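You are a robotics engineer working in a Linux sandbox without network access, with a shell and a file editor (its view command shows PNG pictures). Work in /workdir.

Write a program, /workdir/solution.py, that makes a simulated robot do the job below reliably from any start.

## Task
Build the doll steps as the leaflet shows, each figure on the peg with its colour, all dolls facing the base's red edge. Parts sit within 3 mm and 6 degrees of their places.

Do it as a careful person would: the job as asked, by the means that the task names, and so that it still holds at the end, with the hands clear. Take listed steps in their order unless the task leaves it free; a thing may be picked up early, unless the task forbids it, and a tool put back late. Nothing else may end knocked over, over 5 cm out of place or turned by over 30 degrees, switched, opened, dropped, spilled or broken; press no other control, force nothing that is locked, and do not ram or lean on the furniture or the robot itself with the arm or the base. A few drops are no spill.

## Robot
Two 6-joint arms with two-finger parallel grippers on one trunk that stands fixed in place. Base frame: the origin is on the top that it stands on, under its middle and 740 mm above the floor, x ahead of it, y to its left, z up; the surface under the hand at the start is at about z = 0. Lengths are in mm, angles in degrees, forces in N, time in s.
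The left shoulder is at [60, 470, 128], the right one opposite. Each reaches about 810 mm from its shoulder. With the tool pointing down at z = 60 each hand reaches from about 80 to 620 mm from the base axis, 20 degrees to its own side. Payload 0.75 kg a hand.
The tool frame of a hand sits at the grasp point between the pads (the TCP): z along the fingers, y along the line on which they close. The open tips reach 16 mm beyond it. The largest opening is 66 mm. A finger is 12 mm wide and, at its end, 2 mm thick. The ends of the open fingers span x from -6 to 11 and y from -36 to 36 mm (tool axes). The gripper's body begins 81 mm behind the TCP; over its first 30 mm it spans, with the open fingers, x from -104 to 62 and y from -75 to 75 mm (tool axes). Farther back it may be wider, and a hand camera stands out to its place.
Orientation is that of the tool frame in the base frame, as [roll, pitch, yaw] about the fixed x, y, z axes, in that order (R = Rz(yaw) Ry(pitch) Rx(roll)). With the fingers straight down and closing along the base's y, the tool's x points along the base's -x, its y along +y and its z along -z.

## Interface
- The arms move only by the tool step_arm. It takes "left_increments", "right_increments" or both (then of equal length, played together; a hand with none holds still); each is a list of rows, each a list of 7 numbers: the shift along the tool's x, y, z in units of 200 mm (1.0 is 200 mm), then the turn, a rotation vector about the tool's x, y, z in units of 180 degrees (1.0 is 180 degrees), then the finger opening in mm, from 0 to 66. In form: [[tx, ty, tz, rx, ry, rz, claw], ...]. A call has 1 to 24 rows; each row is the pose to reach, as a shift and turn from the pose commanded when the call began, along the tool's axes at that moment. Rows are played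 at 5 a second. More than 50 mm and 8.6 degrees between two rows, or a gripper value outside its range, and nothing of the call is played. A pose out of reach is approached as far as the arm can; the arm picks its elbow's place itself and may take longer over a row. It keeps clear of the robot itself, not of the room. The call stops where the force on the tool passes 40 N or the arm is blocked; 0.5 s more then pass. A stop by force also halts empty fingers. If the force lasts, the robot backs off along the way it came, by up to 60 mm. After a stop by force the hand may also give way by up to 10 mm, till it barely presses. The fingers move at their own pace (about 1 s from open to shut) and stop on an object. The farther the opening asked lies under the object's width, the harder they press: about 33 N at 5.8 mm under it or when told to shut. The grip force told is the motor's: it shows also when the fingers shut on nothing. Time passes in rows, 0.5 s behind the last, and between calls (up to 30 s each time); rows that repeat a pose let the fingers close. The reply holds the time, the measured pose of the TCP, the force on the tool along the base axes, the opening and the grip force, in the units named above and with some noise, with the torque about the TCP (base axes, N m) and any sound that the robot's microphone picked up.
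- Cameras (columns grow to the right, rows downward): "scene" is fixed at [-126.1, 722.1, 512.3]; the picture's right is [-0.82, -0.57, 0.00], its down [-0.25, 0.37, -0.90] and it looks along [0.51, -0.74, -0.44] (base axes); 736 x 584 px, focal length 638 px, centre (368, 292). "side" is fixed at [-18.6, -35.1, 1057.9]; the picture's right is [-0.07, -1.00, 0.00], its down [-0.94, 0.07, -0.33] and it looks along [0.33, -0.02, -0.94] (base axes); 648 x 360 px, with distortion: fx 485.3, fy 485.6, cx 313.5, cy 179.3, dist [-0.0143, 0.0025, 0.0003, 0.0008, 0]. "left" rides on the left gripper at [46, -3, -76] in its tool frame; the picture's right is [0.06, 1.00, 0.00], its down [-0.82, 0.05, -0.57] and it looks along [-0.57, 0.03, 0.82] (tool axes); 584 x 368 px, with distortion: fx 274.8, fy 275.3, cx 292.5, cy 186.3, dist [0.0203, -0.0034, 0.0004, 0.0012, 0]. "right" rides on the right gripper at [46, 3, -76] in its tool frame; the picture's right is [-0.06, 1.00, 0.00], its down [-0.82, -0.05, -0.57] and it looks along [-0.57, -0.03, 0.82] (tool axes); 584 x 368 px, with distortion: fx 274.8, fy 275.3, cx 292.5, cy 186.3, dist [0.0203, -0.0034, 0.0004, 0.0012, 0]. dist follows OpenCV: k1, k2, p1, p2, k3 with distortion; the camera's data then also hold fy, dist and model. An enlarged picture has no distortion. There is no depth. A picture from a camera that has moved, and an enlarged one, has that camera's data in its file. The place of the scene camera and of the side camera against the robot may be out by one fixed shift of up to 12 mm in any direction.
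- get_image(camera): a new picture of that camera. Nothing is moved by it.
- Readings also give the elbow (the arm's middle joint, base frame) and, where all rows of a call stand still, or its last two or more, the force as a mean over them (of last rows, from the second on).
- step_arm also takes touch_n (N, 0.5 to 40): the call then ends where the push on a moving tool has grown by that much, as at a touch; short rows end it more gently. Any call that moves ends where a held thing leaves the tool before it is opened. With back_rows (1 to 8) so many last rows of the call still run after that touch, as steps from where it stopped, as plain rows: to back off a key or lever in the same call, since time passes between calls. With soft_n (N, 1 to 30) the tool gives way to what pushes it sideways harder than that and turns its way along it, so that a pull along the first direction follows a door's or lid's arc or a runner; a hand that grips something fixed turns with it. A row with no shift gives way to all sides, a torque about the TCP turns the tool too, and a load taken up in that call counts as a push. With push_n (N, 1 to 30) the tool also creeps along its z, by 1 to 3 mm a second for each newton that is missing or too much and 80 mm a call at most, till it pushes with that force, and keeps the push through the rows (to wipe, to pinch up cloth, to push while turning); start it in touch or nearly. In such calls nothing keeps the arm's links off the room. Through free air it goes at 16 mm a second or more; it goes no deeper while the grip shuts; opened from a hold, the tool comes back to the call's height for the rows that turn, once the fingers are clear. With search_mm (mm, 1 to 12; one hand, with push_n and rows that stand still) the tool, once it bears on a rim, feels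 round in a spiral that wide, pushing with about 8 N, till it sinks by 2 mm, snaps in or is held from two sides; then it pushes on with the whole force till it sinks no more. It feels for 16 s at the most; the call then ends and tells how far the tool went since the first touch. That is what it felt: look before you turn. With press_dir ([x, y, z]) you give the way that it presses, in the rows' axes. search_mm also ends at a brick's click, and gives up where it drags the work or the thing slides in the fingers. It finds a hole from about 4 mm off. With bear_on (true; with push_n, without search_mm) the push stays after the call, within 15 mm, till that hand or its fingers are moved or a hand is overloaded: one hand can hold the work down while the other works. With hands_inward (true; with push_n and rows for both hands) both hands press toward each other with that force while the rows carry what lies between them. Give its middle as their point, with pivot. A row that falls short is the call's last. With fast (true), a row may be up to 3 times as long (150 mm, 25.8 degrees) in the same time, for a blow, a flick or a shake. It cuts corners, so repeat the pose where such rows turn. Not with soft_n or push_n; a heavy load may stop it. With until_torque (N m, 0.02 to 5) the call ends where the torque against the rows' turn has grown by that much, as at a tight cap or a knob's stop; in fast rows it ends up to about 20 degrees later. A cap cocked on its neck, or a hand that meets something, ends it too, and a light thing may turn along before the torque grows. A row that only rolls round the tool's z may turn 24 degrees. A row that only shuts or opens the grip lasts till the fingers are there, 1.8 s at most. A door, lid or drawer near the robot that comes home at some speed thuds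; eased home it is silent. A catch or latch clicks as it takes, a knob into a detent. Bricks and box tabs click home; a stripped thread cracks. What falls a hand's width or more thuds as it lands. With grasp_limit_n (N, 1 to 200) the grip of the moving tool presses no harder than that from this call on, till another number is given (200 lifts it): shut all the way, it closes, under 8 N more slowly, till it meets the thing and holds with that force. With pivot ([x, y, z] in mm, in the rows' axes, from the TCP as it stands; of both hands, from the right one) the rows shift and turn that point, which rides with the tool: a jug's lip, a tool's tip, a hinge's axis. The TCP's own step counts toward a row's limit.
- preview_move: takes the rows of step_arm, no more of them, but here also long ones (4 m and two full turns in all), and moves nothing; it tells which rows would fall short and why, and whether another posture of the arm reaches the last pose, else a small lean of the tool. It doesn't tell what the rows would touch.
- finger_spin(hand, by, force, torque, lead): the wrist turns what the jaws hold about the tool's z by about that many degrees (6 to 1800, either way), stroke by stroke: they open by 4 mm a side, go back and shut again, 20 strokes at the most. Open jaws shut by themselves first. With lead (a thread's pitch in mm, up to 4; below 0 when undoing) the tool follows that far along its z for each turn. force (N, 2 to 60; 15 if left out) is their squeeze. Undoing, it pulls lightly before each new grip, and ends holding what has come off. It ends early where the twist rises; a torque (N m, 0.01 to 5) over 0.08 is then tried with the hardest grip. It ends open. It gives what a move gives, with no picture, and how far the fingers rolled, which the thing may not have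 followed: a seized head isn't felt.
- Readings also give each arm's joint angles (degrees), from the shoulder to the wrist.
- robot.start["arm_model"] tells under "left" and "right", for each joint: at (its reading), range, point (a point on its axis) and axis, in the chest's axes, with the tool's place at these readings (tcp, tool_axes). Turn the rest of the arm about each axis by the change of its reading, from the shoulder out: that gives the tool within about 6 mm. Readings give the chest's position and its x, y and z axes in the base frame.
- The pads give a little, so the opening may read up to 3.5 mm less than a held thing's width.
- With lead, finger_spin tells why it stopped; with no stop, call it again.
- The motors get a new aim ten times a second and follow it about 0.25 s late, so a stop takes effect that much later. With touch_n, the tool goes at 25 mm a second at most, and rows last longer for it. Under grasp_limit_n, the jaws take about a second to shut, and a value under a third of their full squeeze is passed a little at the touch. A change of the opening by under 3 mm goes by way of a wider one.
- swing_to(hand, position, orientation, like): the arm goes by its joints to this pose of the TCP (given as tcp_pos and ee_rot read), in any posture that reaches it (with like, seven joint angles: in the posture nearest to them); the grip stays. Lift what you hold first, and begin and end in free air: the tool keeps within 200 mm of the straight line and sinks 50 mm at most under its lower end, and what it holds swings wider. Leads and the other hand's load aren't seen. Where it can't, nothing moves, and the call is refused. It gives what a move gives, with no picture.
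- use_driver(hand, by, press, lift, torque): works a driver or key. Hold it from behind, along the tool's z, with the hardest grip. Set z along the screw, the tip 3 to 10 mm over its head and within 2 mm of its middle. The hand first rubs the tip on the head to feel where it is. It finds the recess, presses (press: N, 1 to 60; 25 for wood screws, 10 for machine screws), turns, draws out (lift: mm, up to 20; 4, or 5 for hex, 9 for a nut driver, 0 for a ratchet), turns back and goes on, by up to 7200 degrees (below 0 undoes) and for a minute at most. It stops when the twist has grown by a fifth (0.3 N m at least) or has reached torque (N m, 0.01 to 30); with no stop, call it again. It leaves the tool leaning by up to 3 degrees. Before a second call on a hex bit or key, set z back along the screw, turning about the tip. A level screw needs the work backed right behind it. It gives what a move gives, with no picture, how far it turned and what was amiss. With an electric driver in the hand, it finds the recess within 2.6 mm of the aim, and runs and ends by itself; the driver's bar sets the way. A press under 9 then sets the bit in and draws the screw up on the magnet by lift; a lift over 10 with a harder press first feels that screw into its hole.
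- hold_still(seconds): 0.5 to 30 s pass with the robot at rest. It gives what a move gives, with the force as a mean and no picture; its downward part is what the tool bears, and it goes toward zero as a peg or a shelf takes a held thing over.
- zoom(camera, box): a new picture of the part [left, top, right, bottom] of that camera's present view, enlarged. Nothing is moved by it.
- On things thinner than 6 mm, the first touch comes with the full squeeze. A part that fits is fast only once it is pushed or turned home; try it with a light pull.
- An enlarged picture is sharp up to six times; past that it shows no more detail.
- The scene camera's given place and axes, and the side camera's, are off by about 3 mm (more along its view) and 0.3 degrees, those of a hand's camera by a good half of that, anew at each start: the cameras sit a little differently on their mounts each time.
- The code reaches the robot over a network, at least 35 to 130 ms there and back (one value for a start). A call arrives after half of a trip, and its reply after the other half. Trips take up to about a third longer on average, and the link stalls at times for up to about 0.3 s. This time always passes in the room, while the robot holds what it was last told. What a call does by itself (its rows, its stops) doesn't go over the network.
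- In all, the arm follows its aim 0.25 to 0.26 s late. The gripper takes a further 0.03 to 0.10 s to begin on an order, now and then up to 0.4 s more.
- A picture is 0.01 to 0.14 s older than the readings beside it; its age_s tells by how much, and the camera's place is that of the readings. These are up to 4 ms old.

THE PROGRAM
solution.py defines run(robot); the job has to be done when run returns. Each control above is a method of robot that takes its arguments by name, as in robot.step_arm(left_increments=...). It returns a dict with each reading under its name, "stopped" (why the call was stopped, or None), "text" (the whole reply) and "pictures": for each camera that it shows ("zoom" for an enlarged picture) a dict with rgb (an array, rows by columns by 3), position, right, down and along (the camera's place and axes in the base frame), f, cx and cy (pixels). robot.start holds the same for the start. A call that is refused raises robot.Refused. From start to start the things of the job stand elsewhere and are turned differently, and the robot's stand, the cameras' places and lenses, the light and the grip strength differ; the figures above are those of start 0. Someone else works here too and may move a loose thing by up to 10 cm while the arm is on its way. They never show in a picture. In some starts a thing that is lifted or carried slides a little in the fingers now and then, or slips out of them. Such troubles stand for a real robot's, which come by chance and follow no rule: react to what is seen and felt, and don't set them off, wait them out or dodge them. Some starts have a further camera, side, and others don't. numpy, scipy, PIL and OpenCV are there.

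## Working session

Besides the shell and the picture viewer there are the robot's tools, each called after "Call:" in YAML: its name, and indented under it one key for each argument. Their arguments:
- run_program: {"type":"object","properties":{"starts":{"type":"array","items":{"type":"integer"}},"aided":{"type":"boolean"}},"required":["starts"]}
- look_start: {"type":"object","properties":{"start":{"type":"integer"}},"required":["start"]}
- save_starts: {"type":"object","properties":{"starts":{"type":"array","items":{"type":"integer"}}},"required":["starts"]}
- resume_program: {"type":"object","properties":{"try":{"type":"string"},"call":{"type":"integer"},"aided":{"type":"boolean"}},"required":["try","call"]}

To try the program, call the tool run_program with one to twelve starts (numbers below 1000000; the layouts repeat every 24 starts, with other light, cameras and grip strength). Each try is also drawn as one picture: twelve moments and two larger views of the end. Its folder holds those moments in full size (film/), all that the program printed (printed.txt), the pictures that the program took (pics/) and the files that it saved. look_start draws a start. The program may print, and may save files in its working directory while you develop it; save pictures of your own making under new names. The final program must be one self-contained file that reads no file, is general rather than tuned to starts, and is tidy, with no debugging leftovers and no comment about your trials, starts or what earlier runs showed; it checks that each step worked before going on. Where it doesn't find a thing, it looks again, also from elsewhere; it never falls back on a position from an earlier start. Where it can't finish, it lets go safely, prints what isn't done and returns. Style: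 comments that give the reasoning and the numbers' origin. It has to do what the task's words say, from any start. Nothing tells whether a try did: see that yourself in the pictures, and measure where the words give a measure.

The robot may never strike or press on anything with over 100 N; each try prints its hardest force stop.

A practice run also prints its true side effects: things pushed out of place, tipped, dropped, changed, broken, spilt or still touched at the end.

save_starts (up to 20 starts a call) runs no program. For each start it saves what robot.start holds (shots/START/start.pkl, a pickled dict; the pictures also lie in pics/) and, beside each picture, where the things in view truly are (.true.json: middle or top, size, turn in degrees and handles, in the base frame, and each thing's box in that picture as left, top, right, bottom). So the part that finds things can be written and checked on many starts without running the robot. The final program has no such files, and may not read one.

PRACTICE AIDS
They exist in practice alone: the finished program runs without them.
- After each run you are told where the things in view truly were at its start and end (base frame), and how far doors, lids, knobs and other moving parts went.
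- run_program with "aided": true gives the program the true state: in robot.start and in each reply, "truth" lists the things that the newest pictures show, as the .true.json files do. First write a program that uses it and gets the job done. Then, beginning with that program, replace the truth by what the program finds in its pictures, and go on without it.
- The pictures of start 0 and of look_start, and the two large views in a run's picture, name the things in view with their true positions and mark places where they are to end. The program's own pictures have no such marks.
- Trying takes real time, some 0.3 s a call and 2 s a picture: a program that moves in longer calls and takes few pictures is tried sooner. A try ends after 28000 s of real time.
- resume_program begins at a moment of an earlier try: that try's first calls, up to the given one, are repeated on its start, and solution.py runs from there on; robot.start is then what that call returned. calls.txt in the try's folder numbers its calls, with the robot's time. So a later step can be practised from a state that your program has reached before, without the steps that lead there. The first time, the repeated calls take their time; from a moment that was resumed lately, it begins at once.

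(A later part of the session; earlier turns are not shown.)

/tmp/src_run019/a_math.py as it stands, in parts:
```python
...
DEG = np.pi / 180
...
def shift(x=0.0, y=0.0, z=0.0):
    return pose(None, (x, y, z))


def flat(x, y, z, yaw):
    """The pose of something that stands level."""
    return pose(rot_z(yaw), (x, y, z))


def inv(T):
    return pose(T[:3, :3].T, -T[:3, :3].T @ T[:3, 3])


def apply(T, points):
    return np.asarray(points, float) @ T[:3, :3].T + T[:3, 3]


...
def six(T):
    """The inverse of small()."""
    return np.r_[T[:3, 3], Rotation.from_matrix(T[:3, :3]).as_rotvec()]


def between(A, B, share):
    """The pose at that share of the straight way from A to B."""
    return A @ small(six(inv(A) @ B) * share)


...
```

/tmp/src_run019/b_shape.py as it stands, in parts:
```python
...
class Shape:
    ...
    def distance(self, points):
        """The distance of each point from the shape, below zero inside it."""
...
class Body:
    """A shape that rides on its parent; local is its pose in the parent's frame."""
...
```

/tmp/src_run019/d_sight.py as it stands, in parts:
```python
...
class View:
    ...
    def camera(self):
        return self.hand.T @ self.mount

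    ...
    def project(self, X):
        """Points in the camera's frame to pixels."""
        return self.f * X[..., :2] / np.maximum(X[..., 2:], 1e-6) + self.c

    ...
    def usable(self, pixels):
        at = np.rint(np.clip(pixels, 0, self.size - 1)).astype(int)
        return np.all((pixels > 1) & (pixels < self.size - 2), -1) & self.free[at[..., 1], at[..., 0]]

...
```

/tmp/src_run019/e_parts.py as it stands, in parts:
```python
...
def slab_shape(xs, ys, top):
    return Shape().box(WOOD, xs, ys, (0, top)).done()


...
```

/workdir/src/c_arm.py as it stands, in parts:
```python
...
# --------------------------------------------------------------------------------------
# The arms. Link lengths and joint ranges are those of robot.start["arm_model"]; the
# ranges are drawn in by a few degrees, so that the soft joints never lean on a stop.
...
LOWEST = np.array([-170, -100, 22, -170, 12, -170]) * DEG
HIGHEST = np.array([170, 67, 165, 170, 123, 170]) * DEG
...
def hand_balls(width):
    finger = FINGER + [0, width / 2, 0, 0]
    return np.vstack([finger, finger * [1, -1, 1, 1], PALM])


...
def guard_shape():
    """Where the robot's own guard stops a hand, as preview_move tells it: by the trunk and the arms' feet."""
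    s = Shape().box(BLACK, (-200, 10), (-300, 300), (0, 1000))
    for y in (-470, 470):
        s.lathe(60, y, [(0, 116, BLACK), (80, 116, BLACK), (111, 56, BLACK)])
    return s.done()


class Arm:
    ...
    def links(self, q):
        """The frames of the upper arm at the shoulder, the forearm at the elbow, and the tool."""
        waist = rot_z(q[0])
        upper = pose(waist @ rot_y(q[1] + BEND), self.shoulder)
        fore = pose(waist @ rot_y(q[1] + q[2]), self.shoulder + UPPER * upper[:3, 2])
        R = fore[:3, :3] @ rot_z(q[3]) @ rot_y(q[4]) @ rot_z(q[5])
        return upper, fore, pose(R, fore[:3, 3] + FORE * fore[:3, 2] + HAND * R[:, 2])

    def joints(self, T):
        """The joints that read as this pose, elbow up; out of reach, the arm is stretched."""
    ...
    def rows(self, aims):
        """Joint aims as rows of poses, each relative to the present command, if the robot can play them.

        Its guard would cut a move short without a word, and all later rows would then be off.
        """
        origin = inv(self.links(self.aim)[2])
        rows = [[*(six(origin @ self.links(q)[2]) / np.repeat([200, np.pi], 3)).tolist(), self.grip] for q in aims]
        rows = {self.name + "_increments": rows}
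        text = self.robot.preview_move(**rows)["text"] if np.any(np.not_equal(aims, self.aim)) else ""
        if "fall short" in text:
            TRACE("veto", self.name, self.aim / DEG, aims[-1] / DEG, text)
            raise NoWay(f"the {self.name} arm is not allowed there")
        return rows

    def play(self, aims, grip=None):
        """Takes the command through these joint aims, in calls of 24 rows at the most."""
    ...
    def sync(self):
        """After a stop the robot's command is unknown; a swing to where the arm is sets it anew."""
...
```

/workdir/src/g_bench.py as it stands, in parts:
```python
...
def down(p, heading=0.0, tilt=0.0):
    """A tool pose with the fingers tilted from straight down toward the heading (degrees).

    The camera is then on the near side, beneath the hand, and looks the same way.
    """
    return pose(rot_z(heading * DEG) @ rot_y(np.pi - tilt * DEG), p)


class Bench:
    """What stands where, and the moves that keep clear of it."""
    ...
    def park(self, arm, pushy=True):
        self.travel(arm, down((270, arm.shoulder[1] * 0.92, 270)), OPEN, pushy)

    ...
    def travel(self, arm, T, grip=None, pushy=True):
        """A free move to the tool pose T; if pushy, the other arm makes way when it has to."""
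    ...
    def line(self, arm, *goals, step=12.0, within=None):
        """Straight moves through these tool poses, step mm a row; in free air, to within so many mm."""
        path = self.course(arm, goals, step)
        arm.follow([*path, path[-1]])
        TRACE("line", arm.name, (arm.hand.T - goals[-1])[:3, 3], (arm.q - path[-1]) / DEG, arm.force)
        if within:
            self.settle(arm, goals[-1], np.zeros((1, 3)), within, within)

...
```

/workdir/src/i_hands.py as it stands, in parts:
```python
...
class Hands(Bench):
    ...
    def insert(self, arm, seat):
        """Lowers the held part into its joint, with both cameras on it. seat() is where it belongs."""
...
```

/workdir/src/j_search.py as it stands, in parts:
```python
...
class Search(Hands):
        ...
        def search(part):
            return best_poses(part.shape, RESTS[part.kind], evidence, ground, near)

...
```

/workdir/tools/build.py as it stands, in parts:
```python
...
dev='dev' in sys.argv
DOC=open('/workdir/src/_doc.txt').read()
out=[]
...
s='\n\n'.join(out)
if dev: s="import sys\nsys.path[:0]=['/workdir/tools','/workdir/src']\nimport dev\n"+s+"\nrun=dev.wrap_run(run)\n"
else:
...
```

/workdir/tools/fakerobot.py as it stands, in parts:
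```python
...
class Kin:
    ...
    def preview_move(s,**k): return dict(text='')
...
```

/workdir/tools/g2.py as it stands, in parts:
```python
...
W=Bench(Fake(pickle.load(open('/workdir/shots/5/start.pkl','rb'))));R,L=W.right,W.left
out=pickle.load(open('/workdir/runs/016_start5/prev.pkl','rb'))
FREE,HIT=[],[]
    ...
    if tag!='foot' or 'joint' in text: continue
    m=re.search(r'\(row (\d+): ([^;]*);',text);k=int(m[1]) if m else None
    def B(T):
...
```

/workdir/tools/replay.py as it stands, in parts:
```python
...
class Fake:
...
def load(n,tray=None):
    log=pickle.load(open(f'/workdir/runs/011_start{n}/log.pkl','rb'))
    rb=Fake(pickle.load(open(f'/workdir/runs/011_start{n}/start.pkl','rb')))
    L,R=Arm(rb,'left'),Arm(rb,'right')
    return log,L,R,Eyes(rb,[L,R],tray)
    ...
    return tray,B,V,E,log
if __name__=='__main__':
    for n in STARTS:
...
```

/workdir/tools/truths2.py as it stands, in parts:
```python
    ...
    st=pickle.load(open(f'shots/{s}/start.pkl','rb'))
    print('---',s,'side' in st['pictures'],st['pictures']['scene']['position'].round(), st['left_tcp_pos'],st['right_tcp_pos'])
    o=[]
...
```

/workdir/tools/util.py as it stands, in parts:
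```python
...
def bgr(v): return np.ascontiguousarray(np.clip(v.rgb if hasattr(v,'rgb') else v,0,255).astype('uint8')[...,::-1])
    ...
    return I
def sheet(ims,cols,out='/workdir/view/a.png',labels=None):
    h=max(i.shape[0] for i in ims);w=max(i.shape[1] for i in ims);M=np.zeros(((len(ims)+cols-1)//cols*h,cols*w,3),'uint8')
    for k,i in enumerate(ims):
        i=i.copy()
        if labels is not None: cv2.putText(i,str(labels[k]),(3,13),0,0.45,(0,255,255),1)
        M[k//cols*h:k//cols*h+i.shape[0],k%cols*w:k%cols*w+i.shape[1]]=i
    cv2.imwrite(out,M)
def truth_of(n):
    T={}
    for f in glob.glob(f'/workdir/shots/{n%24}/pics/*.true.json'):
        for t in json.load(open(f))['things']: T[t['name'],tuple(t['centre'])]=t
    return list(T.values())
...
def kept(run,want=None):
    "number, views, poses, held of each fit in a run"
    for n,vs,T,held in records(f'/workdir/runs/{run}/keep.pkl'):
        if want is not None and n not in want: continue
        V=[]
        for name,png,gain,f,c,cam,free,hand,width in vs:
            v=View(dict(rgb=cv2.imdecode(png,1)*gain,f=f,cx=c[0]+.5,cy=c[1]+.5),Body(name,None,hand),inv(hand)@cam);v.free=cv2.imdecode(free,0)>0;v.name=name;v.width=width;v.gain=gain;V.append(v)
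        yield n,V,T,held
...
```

```bash
cd /workdir; cat src/j_search.py
```

```text
from i_hands import *

# Hand poses (x, y, z, heading, tilt) whose pictures together show the table as far as the arms reach.
OVERVIEW = {"left": [(250, 310, 300, 15, -15), (370, 130, 270, -45, 0), (260, 50, 300, 30, -15),
                     (310, 460, 300, -120, -15), (290, 520, 300, -105, -15)],
            "right": [(310, -120, 270, 60, 0), (170, -190, 270, 0, -15), (230, -270, 300, 0, -15),
                      (400, -420, 300, 60, -15), (360, -460, 300, 105, -15), (350, -540, 300, 120, -15),
                      (320, -540, 270, 15, -15)]}
# The ways a part can lie: turns about its x and y, and how far each may vary (degrees).
RESTS = {"base": [(0, 0, 0, 0)], "tread": [(0, 0, 0, 0), (0, 0, 6, 4), (180, 0, 6, 4)],
         "side": [(0, 0, 0, 0), (0, 90, 5, 6), (0, -90, 5, 6)], "arch": [(0, 0, 0, 0), (90, 0, 8, 4)],
         "doll": [(0, 0, 0, 0), (98, 0, 0, 0), (80, 0, 12, 0)], "pot": [(0, 0, 0, 0), (104, 0, 0, 0), (80, 0, 12, 0)]}


class Search(Hands):
    """Finding the tray and the parts, at the start and whenever one has gone astray."""

    def __init__(self, robot):
        super().__init__(robot)
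        self.base = Part("base", "base", base_shape())
        self.sides = [Part(name, "side", side_shape()) for name in ("first side", "second side")]
        self.treads = [Part(name, "tread", tread_shape(*colours)) for name, colours in TREADS.items()]
        self.arch = Part("arch", "arch", arch_shape())
        self.figures = {paint: Part("pot", "pot", pot_shape()) if paint == GREY else
                        Part(name + " doll", "doll", doll_shape(paint)) for name, paint in FIGURES.items()}
        self.racked = [*self.sides, *self.treads, self.arch]

    def still(self, view):
        """Frees a view from its hand, so that it stays true when the arm moves on."""
        view.hand = Body("past hand", None, view.hand.T)
        return view

    def overview(self, calibrated=True, raised=0):
        views = []
        for arm in self.arms:
            self.park(self.other(arm))
            for x, y, z, heading, tilt in OVERVIEW[arm.name]:
                for higher in (raised, raised + 50):
                    try:
                        self.travel(arm, down((x, y, z + higher), heading, tilt), OPEN)
                    except NoWay:
                        continue
                    view = self.eyes.snap(arm)
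                    if calibrated:
                        self.measure([view])
                    views.append(self.still(view))
                    break
        return views

    def balance(self, arm, views):
        """Sets a camera's colours by the grey felt. Whatever the camera's cast, the common tints in view
        are those of grey things and of wood, and grey is the colder."""
        rgb = np.vstack([cv2.blur(v.rgb, (5, 5))[::3, ::3][v.free[::3, ::3]] for v in views])
        rgb = rgb[np.all((rgb > 25) & (rgb < 235), 1)]
        tint = np.log(rgb[:, ::2] / rgb[:, 1:2])
        some = self.rng.choice(tint, 2000)
        crowd = np.sum(cdist(some, some) < 0.05, 1)
        mode = min(some[crowd > crowd.max() / 4], key=lambda t: t[0] - t[1])
        for _ in range(4):
            near = np.linalg.norm(tint - mode, axis=1) < 0.1
            mode = np.median(tint[near], 0)
        # The pale wall and the leaflet share that tint; the felt is the darker third.
        gain = (110 / np.percentile(rgb[near, 1], 33) / np.exp([mode[0], 0, mode[1]])).astype(np.float32)
        self.eyes.gain[arm] *= gain
        for view in views:
            view.brighten(gain)

    def find_tray(self, views):
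        """The three coloured treads in their rack give the tray away; its edges then fix the arms.

        Tells whether it was found, that is, in at least a third of each camera's views.
        """
        treads = Shape()
        for name, (paint, _) in TREADS.items():
            treads.box(paint, (-124, 124), (-26, 26), (0, TREAD_TOP), shift(*RACKS[name]))
        treads.done()
        ground = Ground([Body("rack", slab_shape((0, 800), (-700, 700), treads.lo[2]), np.eye(4))])
        guesses = [best_poses(treads, RESTS["base"], [Evidence(v, [self.room], True)], ground, count=1)[0]
                   for v in views]
        order = np.argsort([-score for _, score in guesses])
        self.tray.local = guesses[order[0]][0]
        self.things = [self.tray, *self.racked]
        for part in self.racked:
            part.local, part.parent = shift(*RACKS[part.name]), self.tray
        # The first round teaches the filter; the others place each view with all that it has learnt.
        left = [views[k] for k in order]
        for last in (False, False, True):
            for view in views if last else list(left):
                view.hand.local = self.eyes.predict(view, self.eyes.state)
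                result = self.eyes.locate([view], {}, self.things, self.things, learn=not last)
                TRACE("fit", [view], result)
                if not last and result.found > 0.5:
                    left.remove(view)
        return all(3 * sum(v.arm is arm for v in left) <= 2 * sum(v.arm is arm for v in views) for arm in self.arms)

    def find_leaflet(self, views):
        """The leaflet leans somewhere along the tray's back edge, where it is in the hands' way."""
        leaflet, tries = Body("leaflet", leaflet_shape(), np.eye(4), self.tray), []
        for x in range(-300, 301, 40):
            leaflet.local = shift(x, 212, 0) @ pose(rot_x(-30 * DEG))
            doubt = leaflet.doubt(self.tray.T @ shift(x, 212, 0), (20, 6, 0), (2, 0, 3))
            tries.append((fit(views, {leaflet: doubt}, [leaflet], [leaflet, *self.things]).score, leaflet.local))
        TRACE("leaflet", np.array([t[0] for t in tries]).round())
        leaflet.local = max(tries, key=lambda t: t[0])[1]
        self.things.append(leaflet)

    def ground(self):
        """What a part can rest on; nothing stays on top of the arch or of a figure."""
        return Ground([self.room] + [b for b in self.things
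                                     if not (isinstance(b, Part) and (b.figure or b is self.arch))])

    def find(self, parts, views, near=None):
        """Searches the views for parts whose places are unknown, and adds those found to the things."""
        ground = self.ground()
        evidence = [Evidence(v, [self.room, *self.things], not parts[0].figure) for v in views]

        def search(part):
            return best_poses(part.shape, RESTS[part.kind], evidence, ground, near)

        # The surest is settled first, and its pixels then speak for no other.
        for part in sorted(parts, key=lambda p: -search(p)[0][1]) if parts[1:] else parts:
            guesses = search(part)
            first = apply(guesses[0][0], part.shape.centre)
            # Figures have one shape and colours of their own, so a strong score settles a figure's place.
            sure = part.figure and guesses[0][1] > 0.8
            traced = [(score, *self.trace(part, T, views)) for T, score in guesses
                      if score > 0.1 and not (sure and np.linalg.norm(apply(T, part.shape.centre) - first) > 45)]
            # Colours alone can mistake a part's ends, or one wood for another, so the edges have most of the say.
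            _, support, T = max(traced, key=lambda t: (t[0] + 0.2) * t[1] ** 3, default=(0, 0, None))
            TRACE("found", part.name, first, guesses[0][1], support,
                  *(() if T is None else (apply(T, part.shape.centre), np.arccos(T[2, 2].clip(-1, 1)) / DEG)))
            if sure or support > 0.45:
                part.put(T, self.tray)
                part.seated, part.yaw_doubt = False, np.pi * (part.kind == "doll")
                self.things.append(part)
                for e in evidence:
                    e.explain(part)

    def trace(self, part, T, views):
        """The share of a part's edges that the views bear out near the guess T, and its pose then."""
        body = Part(part.name, part.kind, part.shape)
        body.local = T
        lean = 0 if part is self.base or part.figure and body.upright else 3
        for mm, degrees in ((3, 6), (1.5, 3)) if part.figure else ((12, 6), (3, 2)):
            doubt = body.level_doubt(mm, degrees, lean * (0.4 if part.figure else 2), lean)
            result = fit(views, {body: doubt}, [body], [body, *self.things])
        return result.support[body] * result.seen[body] / (result.seen[body] + 30), body.T

    def take_stock(self):
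        """Finds everything. Till then, the hands keep above 150 mm, the height of the racked parts."""
        for raised in (0, 35):
            self.things, self.fog = [], [Body("fog", slab_shape((150, 700), (-660, 660), 150), np.eye(4))]
            views = self.overview(False, raised)
            for arm in self.arms:
                self.eyes.seat_camera(arm, [v for v in views if v.arm is arm])
                self.balance(arm, [v for v in views if v.arm is arm])
            if self.find_tray(views):
                break
        else:
            raise Trouble("the tray was not found")
        self.fog = []
        self.find_leaflet(views)
        result = fit(views, {p: p.level_doubt(1.5, 0.7) for p in self.racked}, self.racked, self.things)
        TRACE("fit", views[:1], result)
        self.find([self.base], views)
        if self.base not in self.things:
            # What has not been found may still be in the way.
            self.fog = [Body("fog", slab_shape((150, 700), (-660, 660), 90), np.eye(4))]
            views += self.overview(raised=20)
            self.fog = []
            self.find([self.base], views)
        if self.base not in self.things:
            raise Trouble("the base was not found")
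        self.find(list(self.figures.values()), views)

    def look(self, points, distances, prefer=None, ignore=(), swap=False):
        """Brings a camera to bear on the points: the right one, unless they lie far to the left."""
        for arm in self.arms if (points[:, 1].mean() > 130) != swap else self.arms[::-1]:
            for _ in range(2):
                try:
                    return arm, self.face(arm, points, distances, (0, 15, 30, 45), prefer, ignore)
                except NoWay:
                    self.park(self.other(arm))
        raise NoWay("there is no place to look from")

    def look_round(self, part, headings):
        """One more view of the ground round a lost part's last place, from a heading not yet used."""
        place = np.r_[part.middle[:2], self.ground().under(part.middle[:2]) + 20]
        # A part is moved by 100 mm at the most; one that falls may roll about as far.
        wide = 100 + part.shape.radius
        ring = place + [(r * np.cos(a), r * np.sin(a), 0) for r in (20, 0.6 * wide) for a in np.arange(6) * 60 * DEG]
        self.fog = [Body("fog", Shape().disc(WOOD, *place[:2], 0, place[2] + part.shape.hi[2], wide).done(), np.eye(4))]
        try:
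            arm, heading = self.look(ring, (230, 290, 350, 420), swap=len(headings) == 2,
                                     prefer=lambda h: sum(4 * np.exp(-abs(wrap(h - k))) for k in headings))
        finally:
            self.fog = []
        headings.append(heading)
        view = self.eyes.snap(arm)
        self.measure([view])
        return self.still(view)

    def seek(self, part):
        """Finds a part anew: round its last place, from up to four sides, and failing that everywhere."""
        views, headings, before = [], [], part.middle
        riders = [b for b in self.things if b.rides_on(part)]
        self.things = [b for b in self.things if b not in riders]
        for _ in range(4 if riders else 0):
            with suppress(NoWay):
                views.append(self.look_round(part, headings))
            if len(views) > 1:
                self.find([part], views, (before, 110 + part.shape.radius))
                if part in self.things:
                    break
        if part not in self.things:
            self.find([part], views + self.overview())
        self.things += [b for b in riders if b is not part]
        if part not in self.things:
            raise Trouble(f"the {part.name} is not to be seen")
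        # If it has not moved after all, its edges merely show badly in this light.
        if np.linalg.norm(part.middle - before) < 8 and part.upright:
            part.share = 0.35

    def inspect(self, part):
        """A close look at a part, from the front if it is a doll whose heading is known."""
        front = yaw_of(part.T) + np.pi / 2
        known = part.kind == "doll" and part.upright and part.yaw_doubt < 45 * DEG
        arm, _ = self.look(part.corners(-3), (140, 180, 230) if part.figure else (260, 320),
                           (lambda h: abs(wrap(h - front))) if known else None, [part])
        self.confirm([self.eyes.snap(arm)], part)
        if part.figure:
            self.read_face(arm, part)
```

```bash
cd /workdir; cat > solution.py <<'E'
import sys
sys.path[:0]=['/workdir/tools','/workdir/src']
import pickle,re
from g_bench import *
def run(robot):
    W=Bench(robot);rng=np.random.default_rng(int(abs(robot.start['right_tcp_pos'][0])*10));out=[]
    W.fog=[Body("fog", slab_shape((150, 700), (-660, 660), 150), np.eye(4))]
    for a in W.arms: a.sync()
    def prev(a,poses,grip):
        o=inv(a.links(a.aim)[2])
        rows=[[*(six(o@T)/np.repeat([200,np.pi],3)).tolist(),grip] for T in poses]
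        try: r=robot.preview_move(**{a.name+'_increments':rows})['text']
        except robot.Refused as e: r='REFUSED '+str(e)
        out.append((poses,grip,a.width,r))
    W.park(W.left);R=W.right
    for grip in (37,0,66):
        W.travel(R,down((280,-440,220)),grip);R.play([R.aim]*3,grip)
        n=0
        while n<(300 if grip==37 else 120):
            an=rng.uniform(-40,70)*DEG;u=np.array([np.cos(an),np.sin(an),0])
            d,z=[(rng.uniform(85,125),rng.uniform(40,90)),(rng.uniform(100,130),rng.uniform(15,50)),(rng.uniform(60,100),rng.uniform(75,130))][rng.integers(3)]
            p=R.shoulder*[1,1,0]+d*u+[0,0,z]
            T=down(p,an/DEG+180+rng.normal(0,25),rng.uniform(-10,45))@flat(0,0,0,rng.choice([0,np.pi,np.pi,rng.uniform(-3,3)]))
            A=shift(*(u*38+[0,0,38]))@T;P=[between(A,T,s) for s in np.linspace(0,1,22)]
            Q=[R.joints(X) for X in P]
            if any(np.any(q<LOWEST-2*DEG) or np.any(q>HIGHEST+2*DEG) for q in Q) or abs(Q[0][5]-R.q[5])>160*DEG or np.max(abs(np.diff(Q,axis=0)))>.3: continue
            n+=1;prev(R,[R.links((R.q+Q[0])/2)[2]]+P,grip)
    pickle.dump(out,open('prev.pkl','wb'))
    print(len(out),robot.start['arm_model']['right'])
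E
```

```text
(no output)
```

Call:
run_program:
  starts: [20,7]

```text
start 20: the program ran to its end; ended at 50 s after 553 calls; force stops 0; side effects: none; picture: runs/020_start20/film.png
truly, at the start (base frame, mm): grooved base middle [270.0, -6.0, 28.0], turned 168.0 degrees; stepped side middle [430.0, -194.0, 78.0], turned -89.0 degrees; stepped side middle [430.0, -249.0, 78.0], turned -89.0 degrees; green tread middle [398.0, 286.0, 35.0], turned -89.0 degrees; yellow doll middle [149.0, -240.0, 12.0], turned -80.0 degrees; blue doll middle [374.0, -307.0, 48.0], turned 26.0 degrees; pink doll middle [385.0, -434.0, 48.0], turned 126.0 degrees; white doll middle [510.0, -100.0, 48.0], turned -99.0 degrees; yellow tread middle [230.0, 284.0, 35.0], turned -89.0 degrees; purple doll middle [143.0, -286.0, 30.0], turned -128.0 degrees; green doll middle [289.0, -360.0, 48.0], turned 98.0 degrees; orange doll middle [451.0, -130.0, 48.0], turned 59.0 degrees; red tread middle [314.0, 285.0, 35.0], turned -89.0 degrees; red doll middle [137.0, -424.0, 50.0], turned -28.0 degrees; toy water pot middle [222.0, -374.0, 48.0], turned 41.0 degrees; black doll middle [155.0, -364.0, 35.0], turned -84.0 degrees
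truly, at the end (base frame, mm): grooved base middle [270.0, -6.0, 28.0], turned 168.0 degrees; stepped side middle [430.0, -194.0, 78.0], turned -89.0 degrees; stepped side middle [430.0, -249.0, 78.0], turned -89.0 degrees; green tread middle [398.0, 286.0, 35.0], turned -89.0 degrees; yellow doll middle [149.0, -240.0, 12.0], turned -80.0 degrees; blue doll middle [374.0, -307.0, 48.0], turned 26.0 degrees; pink doll middle [385.0, -434.0, 48.0], turned 126.0 degrees; white doll middle [510.0, -100.0, 48.0], turned -99.0 degrees; yellow tread middle [230.0, 284.0, 35.0], turned -89.0 degrees; purple doll middle [143.0, -286.0, 30.0], turned -128.0 degrees; green doll middle [289.0, -360.0, 48.0], turned 98.0 degrees; orange doll middle [451.0, -130.0, 48.0], turned 59.0 degrees; red tread middle [314.0, 285.0, 35.0], turned -89.0 degrees; red doll middle [137.0, -424.0, 50.0], turned -28.0 degrees; toy water pot middle [222.0, -374.0, 48.0], turned 41.0 degrees; black doll middle [155.0, -364.0, 35.0], turned -84.0 degrees
540 {'at': [33.07, -4.79, 0.0, 94.31, -0.01, 91.26, 32.91], 'range': [[-175.0, 175.0], [-104.0, 70.0], [0.0, 0.0], [2.0, 178.0], [-175.0, 175.0], [-105.0, 126.0], [-175.0, 175.0]], 'point': [[60.0, -470.0, -48.0], [60.0, -470.0, 0.0], [60.0, -470.0, 0.0], [88.8, -451.3, 304.0], [256.4, -342.2, 305.6], [340.2, -287.6, 306.5], [339.0, -288.4, 201.7]], 'axis': [[0.0, 0.0, 1.0], [-0.5456, 0.8381, 0.0], [0.0, 0.0, 0.0], [-0.5456, 0.8381, 0.0], [0.838, 0.5456, 0.0083], [-0.5456, 0.8381, -0.0002], [-0.0114, -0.0077, -0.9999]], 'slides': [False, False, False, False, False, False, False], 'tcp': [338.0, -289.1, 106.7], 'tool_axes': [[-0.9999, -0.0019, 0.0106], [-0.002, 1.0, -0.0076], [-0.0106, -0.0077, -0.9999]]}

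start 7: the program ran to its end; ended at 57 s after 553 calls; force stops 0; side effects: none; picture: runs/020_start7/film.png
truly, at the start (base frame, mm): grooved base middle [329.0, -2.0, 28.0], turned -90.0 degrees; stepped side middle [421.0, -187.0, 78.0], turned -90.0 degrees; stepped side middle [421.0, -242.0, 78.0], turned -90.0 degrees; green tread middle [395.0, 293.0, 35.0], turned -90.0 degrees; yellow doll middle [389.0, -382.0, 48.0], turned 134.0 degrees; blue doll middle [356.0, -459.0, 30.0], turned 40.0 degrees; pink doll middle [131.0, -316.0, 30.0], turned -32.0 degrees; white doll middle [203.0, 68.0, 48.0], turned -68.0 degrees; yellow tread middle [227.0, 293.0, 35.0], turned -90.0 degrees; purple doll middle [467.0, -57.0, 48.0], turned -171.0 degrees; green doll middle [127.0, -139.0, 30.0], turned 171.0 degrees; orange doll middle [160.0, -198.0, 30.0], turned -44.0 degrees; red tread middle [311.0, 293.0, 35.0], turned -90.0 degrees; red doll middle [263.0, -504.0, 11.0], turned 153.0 degrees; toy water pot middle [203.0, -451.0, 30.0], turned -125.0 degrees; black doll middle [533.0, -290.0, 35.0], turned -161.0 degrees
truly, at the end (base frame, mm): grooved base middle [329.0, -2.0, 28.0], turned -90.0 degrees; stepped side middle [421.0, -187.0, 78.0], turned -90.0 degrees; stepped side middle [421.0, -242.0, 78.0], turned -90.0 degrees; green tread middle [395.0, 293.0, 35.0], turned -90.0 degrees; yellow doll middle [389.0, -382.0, 48.0], turned 134.0 degrees; blue doll middle [356.0, -459.0, 30.0], turned 40.0 degrees; pink doll middle [131.0, -316.0, 30.0], turned -32.0 degrees; white doll middle [203.0, 68.0, 48.0], turned -68.0 degrees; yellow tread middle [227.0, 293.0, 35.0], turned -90.0 degrees; purple doll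 middle [467.0, -57.0, 48.0], turned -171.0 degrees; green doll middle [127.0, -139.0, 30.0], turned 171.0 degrees; orange doll middle [160.0, -198.0, 30.0], turned -44.0 degrees; red tread middle [311.0, 293.0, 35.0], turned -90.0 degrees; red doll middle [263.0, -504.0, 11.0], turned 153.0 degrees; toy water pot middle [203.0, -451.0, 30.0], turned -125.0 degrees; black doll middle [533.0, -290.0, 35.0], turned -161.0 degrees
540 {'at': [50.34, 6.66, 0.0, 80.64, 0.03, 93.43, 49.93], 'range': [[-175.0, 175.0], [-104.0, 70.0], [0.0, 0.0], [2.0, 178.0], [-175.0, 175.0], [-105.0, 126.0], [-175.0, 175.0]], 'point': [[60.0, -470.0, -48.0], [60.0, -470.0, 0.0], [60.0, -470.0, 0.0], [120.0, -397.7, 291.1], [247.5, -243.9, 300.5], [311.2, -167.0, 305.2], [310.4, -168.0, 200.5]], 'axis': [[0.0, 0.0, 1.0], [-0.7698, 0.6383, 0.0], [0.0, 0.0, 0.0], [-0.7698, 0.6383, 0.0], [0.6376, 0.7689, 0.0471], [-0.7698, 0.6383, 0.0005], [-0.0085, -0.0095, -0.9999]], 'slides': [False, False, False, False, False, False, False], 'tcp': [309.6, -168.9, 105.5], 'tool_axes': [[-1.0, -0.0063, 0.0078], [-0.0064, 0.9999, -0.0095], [-0.0077, -0.0095, -0.9999]]}
```

```bash
cd /workdir/tools; cat > g5.py <<'E'
from util import *
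from g_bench import *
from replay import Fake
import re
from collections import Counter
W=Bench(Fake(pickle.load(open('/workdir/shots/20/start.pkl','rb'))));R=W.right
out=sum((pickle.load(open(f'/workdir/runs/020_start{s}/prev.pkl','rb')) for s in (20,7)),[])
D=[];C=Counter()
for P,grip,w,text in out:
    m=re.search(r'\(row (\d+): ([^;]*);',text);k=int(m[1]) if m else None
    C[grip,m and re.sub(r'[\d.]+','#',m[2]),k is not None and k<=2]+=1
    if 'joint' in text: continue
    if k and k>2: D.append((P[k-2],P[k-1],grip))
    elif not k: D.append((P[-1],None,grip))
if __name__=='__main__':
    print(C)
    def lee(T,g):
        h=hand_balls(g);d=guard_shape().distance(apply(T,h[:,:3]))-h[:,3];return d.min(),d.argmin()
    for g in (0,37,66):
        H=np.array([lee(b,g) for a,b,k in D if b is not None and k==g]);F=np.array([lee(a,g) for a,b,k in D if k==g])
        print(g,len(H),'hit',np.percentile(H[:,0],[0,5,25,50,75,95,100]),'free',np.percentile(F[:,0],[0,5,25,50]))
        print(Counter(H[:,1].astype(int)).most_common(8))
    I=np.full((600,1500,3),255,'uint8')
    for c,g in enumerate((0,37,66)):
        px=lambda p:(int(500*c+3*(np.hypot(p[0]-60,p[1]+470)-40)),int(590-3*p[2]))
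        for r in range(40,200,20): cv2.line(I,px((60+r,-470,0)),px((60+r,-470,200)),(220,220,220));cv2.putText(I,str(r),px((60+r,-470,0)),0,.4,(0,0,0))
        for z in range(0,200,20): cv2.line(I,px((100,-470,z)),px((260,-470,z)),(220,220,220));cv2.putText(I,str(z),px((100,-470,z)),0,.4,(0,0,0))
        for a,b,k in D:
            if k==g:
                cv2.circle(I,px(apply(a,[3,0,14])),2,(0,170,0),-1)
                if b is not None: cv2.circle(I,px(apply(b,[3,0,14])),3,(0,0,255),1)
    cv2.imwrite('/workdir/view/a.png',I)
E
python3 g5.py
```

```text
Counter({(37, "the arm would meet the robot's body", False): 487, (0, "the arm would meet the robot's body", False): 196, (66, "the arm would meet the robot's body", False): 174, (37, None, False): 60, (37, "the arm would meet the robot's body", True): 40, (0, None, False): 35, (66, "the arm would meet the robot's body", True): 30, (66, None, False): 29, (37, 'joint # at its end (# is at the shoulder)', True): 13, (66, 'joint # at its end (# is at the shoulder)', True): 7, (0, 'joint # at its end (# is at the shoulder)', True): 6, (0, "the arm would meet the robot's body", True): 3})
0 196 hit [-18.41 -15.54  -8.27  -4.39  -1.84   1.28  10.17] free [-16.68 -14.43  -6.28  -2.2 ]
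[(np.int64(2), 41), (np.int64(19), 22), (np.int64(17), 20), (np.int64(12), 14), (np.int64(29), 11), (np.int64(22), 10), (np.int64(5), 8), (np.int64(0), 8)]
37 487 hit [-18.11 -16.1   -9.69  -5.59  -1.89   1.6    6.06] free [-20.21 -14.89  -7.81  -3.2 ]
[(np.int64(2), 94), (np.int64(19), 85), (np.int64(17), 47), (np.int64(0), 39), (np.int64(5), 34), (np.int64(10), 22), (np.int64(29), 21), (np.int64(12), 20)]
66 174 hit [-17.51 -15.16 -10.39  -5.05  -1.43   2.63   6.57] free [-17.67 -14.06  -8.18  -2.  ]
[(np.int64(2), 39), (np.int64(19), 38), (np.int64(17), 17), (np.int64(0), 12), (np.int64(5), 11), (np.int64(22), 11), (np.int64(29), 6), (np.int64(27), 6)]
```

View /workdir/view/a.png

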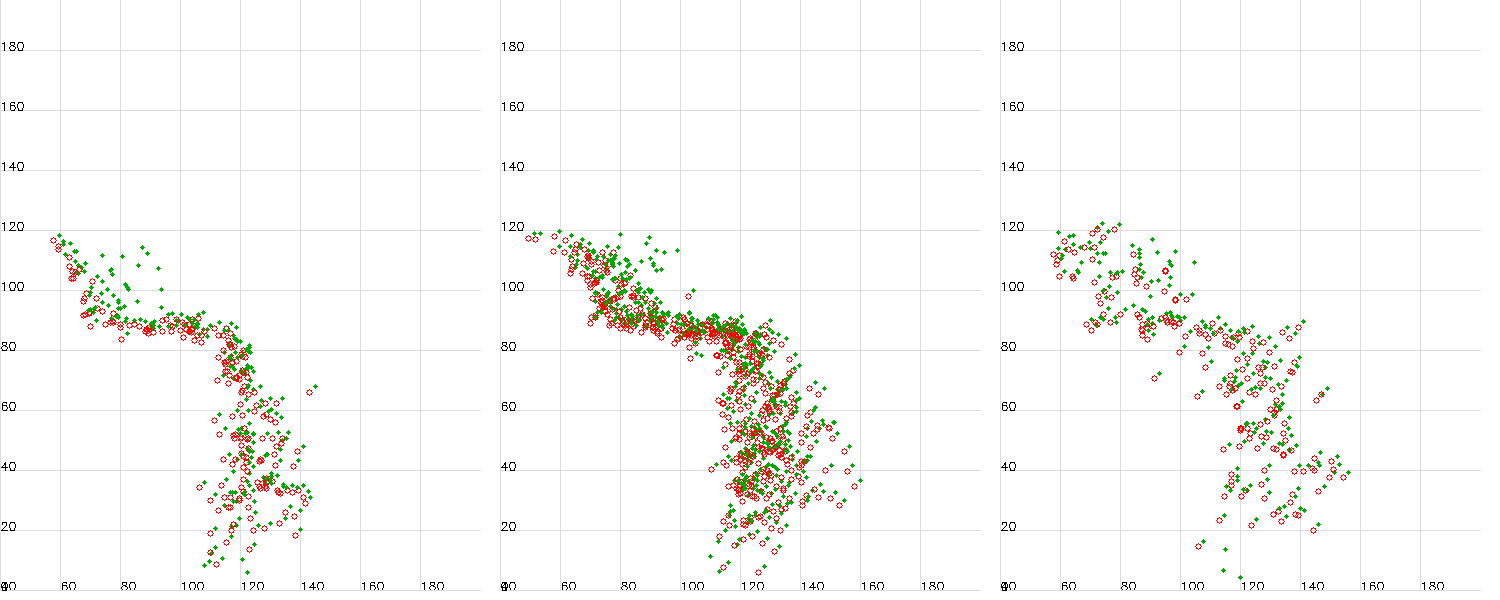

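```bash
cd /workdir/tools; cat > g6.py <<'E'
from g5 import *
from scipy.optimize import differential_evolution as de
def B(T,g):
    h=hand_balls(g);return np.c_[apply(T,h[:,:3])-[60,-470,0],h[:,3]]
F=np.array([B(a,g) for a,b,g in D]);H=np.array([B(b,g) for a,b,g in D if b is not None])
def cyl(b,r,h,cx=0):
    dr=np.hypot(b[...,0]-cx,b[...,1])-r;dz=b[...,2]-h
    return np.hypot(np.maximum(dr,0),np.maximum(dz,0))+np.minimum(np.maximum(dr,dz),0)-b[...,3]
def box(b,x,y,h):
    e=np.stack([abs(b[...,0])-x,abs(b[...,1])-y,b[...,2]-h],-1)
    return np.linalg.norm(np.maximum(e,0),axis=-1)+np.minimum(e.max(-1),0)-b[...,3]
M={'cyl':(lambda b,x:np.minimum(cyl(b,x[0],x[1],x[5]),cyl(b,x[2],x[3])).min(1)-x[4],[(80,130),(60,100),(30,80),(90,200),(0,15),(-20,20)]),
   'box':(lambda b,x:np.minimum(box(b,x[0],x[5],x[1]),cyl(b,x[2],x[3])).min(1)-x[4],[(60,130),(60,100),(30,80),(90,200),(0,25),(60,130)])}
for k,(dist,bd) in M.items():
    r=de(lambda x:np.maximum(dist(H,x),0).sum()+np.maximum(-dist(F,x),0).sum(),bd,seed=0,maxiter=40,tol=1e-3,popsize=8)
    print(k,r.x,r.fun,'hit',np.percentile(dist(H,r.x),[50,75,90,97,100]),'free',np.percentile(dist(F,r.x),[0,3,10,25,50]))
I=np.full((600,600,3),255,'uint8');px=lambda p:(int(150+2.5*p[0]),int(400-2.5*p[1]))
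for r in(80,100,120): cv2.circle(I,px((0,0)),int(2.5*r),(200,200,200),1)
for S,c in((F,(0,190,0)),(H,(0,0,255))):
    for b in S:
        m=b[:,2]<72
        if m.any():
            d=np.hypot(b[:,0],b[:,1]);i=np.flatnonzero(m)[np.argmin((d-b[:,3])[m])];cv2.circle(I,px(b[i,:2]*(1-b[i,3]/d[i])),2,c,-1 if S is F else 1)
J=cv2.imread('/workdir/runs/018_start17/pics/024_zoom.png')[:200,:200];K=cv2.imread('/workdir/runs/018_start17/pics/031_zoom.png')[:200,384:]
cv2.imwrite('/workdir/view/a.png',np.hstack([I,cv2.convertScaleAbs(np.vstack([cv2.resize(x,(300,300)) for x in (J,K)]),alpha=2)]))
E
python3 g6.py
```

```text
cyl [ 96.77  75.29  52.07 103.84   9.81   7.44] 1538.5412417052507 hit [-0.95  0.95  2.79  3.96 13.31] free [-13.72  -6.83  -3.59  -0.8    1.32]
box [103.35  84.53  61.03 111.74   0.    82.89] 2653.514186512456 hit [-0.81  1.41  4.4   8.79 18.61] free [-15.   -10.85  -6.51  -1.53   1.43]
```

View /workdir/view/a.png

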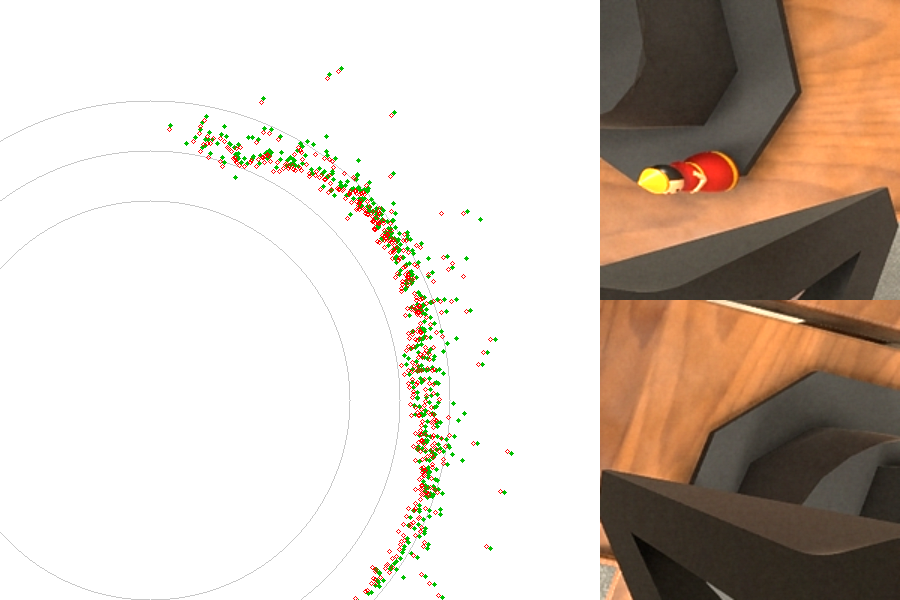

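```bash
cd /workdir/tools; cat > g7.py <<'E'
from util import *
ims=[];lab=[]
for run in ('018_start17','019_start49','019_start58','019_start66'):
  best=[]
  for n,V,T,held in kept(run):
    if n<26 and n>24: continue
    if n<13: continue
    for v in V:
        xs,ys=np.meshgrid(np.arange(-20,220,.6),np.arange(-590,-350,.6),indexing='ij');P=np.c_[xs.ravel(),ys.ravel(),np.full(xs.size,16.)]
        C=apply(inv(v.camera),P[::97])
        if C[:,2].min()<20: continue
        u=v.project(C);ok=v.usable(u).mean()
        if ok>.3 and v.camera[2,3]>150: best.append((ok/np.linalg.norm(v.camera[:2,3]-[60,-470])**.5,n,v))
  for ok,n,v in sorted(best,key=lambda b:-b[0])[:2]:
        u=v.project(apply(inv(v.camera),P)).reshape(*xs.shape,2).astype('float32')
        I=cv2.remap(cv2.convertScaleAbs(bgr(v),alpha=2.2),u[...,0],u[...,1],cv2.INTER_LINEAR)[::-1,::-1].copy()
        for r in(60,80,100): cv2.circle(I,(200,int(160/.6)),int(r/.6),(255,255,0),1)
        ims.append(I);lab.append(f'{run} {n} {v.camera[:3,3].round()}')
sheet(ims,3,labels=lab)
E
python3 g7.py
```

```text
(no output)
```

View /workdir/view/a.png

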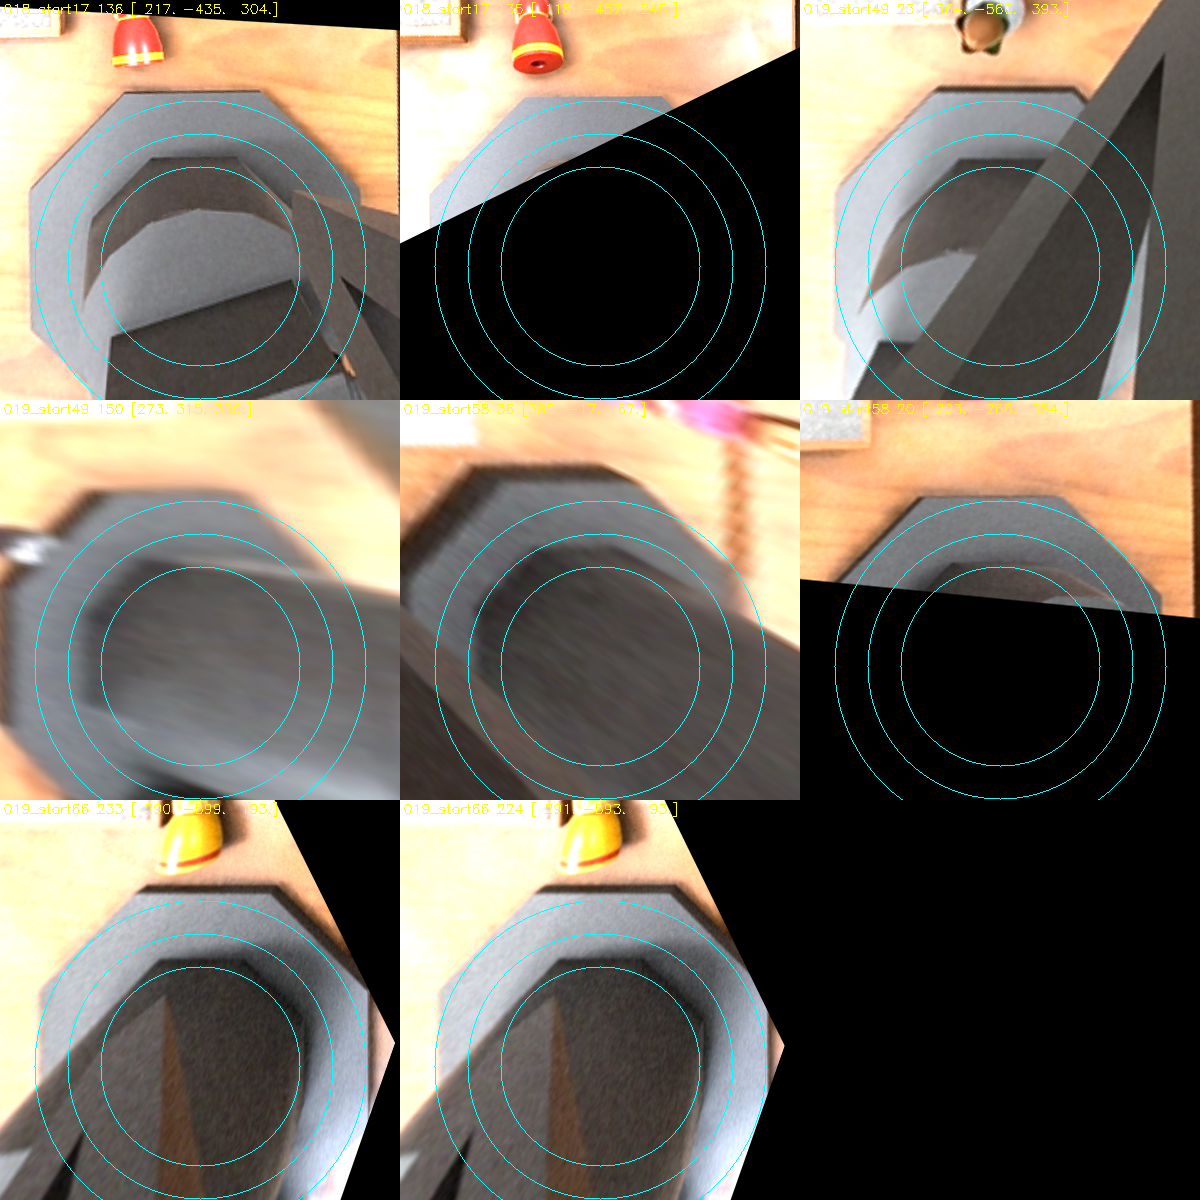

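```bash
cd /workdir; cp -r src /tmp/src_ctx11; python3 - <<'E'
import sys;sys.path.insert(0,'tools')
from util import *
o=[]
for n in range(24):
    for t in truth_of(n):
        r=np.hypot(t['centre'][0]-60,t['centre'][1]+470)
        if r<215 and ('doll' in t['name'] or 'pot' in t['name']): o.append((round(r),n,t['name'],t['centre'],t['tilt']))
for x in sorted(o): print(*x)
E
cat tools/sub.py
```

```text
90 20 red doll [137.0, -424.0, 50.0] 0
101 17 red doll [156.0, -439.0, 51.0] 0
127 0 red doll [187.0, -462.0, 35.0] 0
130 22 green doll [143.0, -370.0, 30.0] 0
136 5 yellow doll [139.0, -359.0, 30.0] 0
138 9 pink doll [198.0, -476.0, 30.0] 0
142 20 black doll [155.0, -364.0, 35.0] 0
143 21 green doll [200.0, -439.0, 30.0] 0
144 7 toy water pot [203.0, -451.0, 30.0] 0
145 12 pink doll [203.0, -444.0, 48.0] 0
149 13 black doll [148.0, -350.0, 35.0] 0
154 1 toy water pot [214.0, -467.0, 30.0] 0
156 18 yellow doll [216.0, -468.0, 12.0] 98
157 16 green doll [131.0, -330.0, 30.0] 0
158 16 toy water pot [168.0, -355.0, 13.0] 104
161 4 black doll [210.0, -411.0, 35.0] 0
163 23 yellow doll [180.0, -360.0, 30.0] 0
165 23 green doll [225.0, -466.0, 30.0] 0
167 5 blue doll [227.0, -471.0, 30.0] 0
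168 19 purple doll [145.0, -325.0, 30.0] 0
170 7 pink doll [131.0, -316.0, 30.0] 0
170 14 orange doll [135.0, -317.0, 30.0] 0
172 21 white doll [168.0, -336.0, 21.0] 75
176 10 pink doll [236.0, -462.0, 30.0] 0
176 14 yellow doll [233.0, -438.0, 25.0] 66
179 13 green doll [219.0, -387.0, 48.0] 0
187 21 orange doll [127.0, -295.0, 12.0] 98
188 20 toy water pot [222.0, -374.0, 48.0] 0
189 9 purple doll [153.0, -305.0, 30.0] 0
190 8 red doll [199.0, -340.0, 53.0] 0
192 5 orange doll [129.0, -291.0, 30.0] 0
192 9 green doll [244.0, -415.0, 48.0] 0
199 1 green doll [251.0, -526.0, 30.0] 0
199 9 white doll [259.0, -479.0, 30.0] 0
201 1 purple doll [147.0, -289.0, 30.0] 0
202 20 purple doll [143.0, -286.0, 30.0] 0
206 7 red doll [263.0, -504.0, 11.0] 98
208 2 toy water pot [152.0, -283.0, 30.0] 0
209 6 white doll [268.0, -448.0, 30.0] 0
210 6 green doll [219.0, -333.0, 48.0] 0
211 11 black doll [154.0, -281.0, 35.0] 0
def sub(p,a,b,n=1):
    p='/workdir/'+(p if '/' in p else 'src/'+p);s=open(p).read();assert a in s,(p,a);open(p,'w').write(s.replace(a,b,n))
def cut(p,a,b,new):
    "replace from the text a up to (not including) the text b"
    p='/workdir/'+(p if '/' in p else 'src/'+p);s=open(p).read();i=s.index(a);j=s.index(b,i) if b else len(s);open(p,'w').write(s[:i]+new+s[j:])
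```

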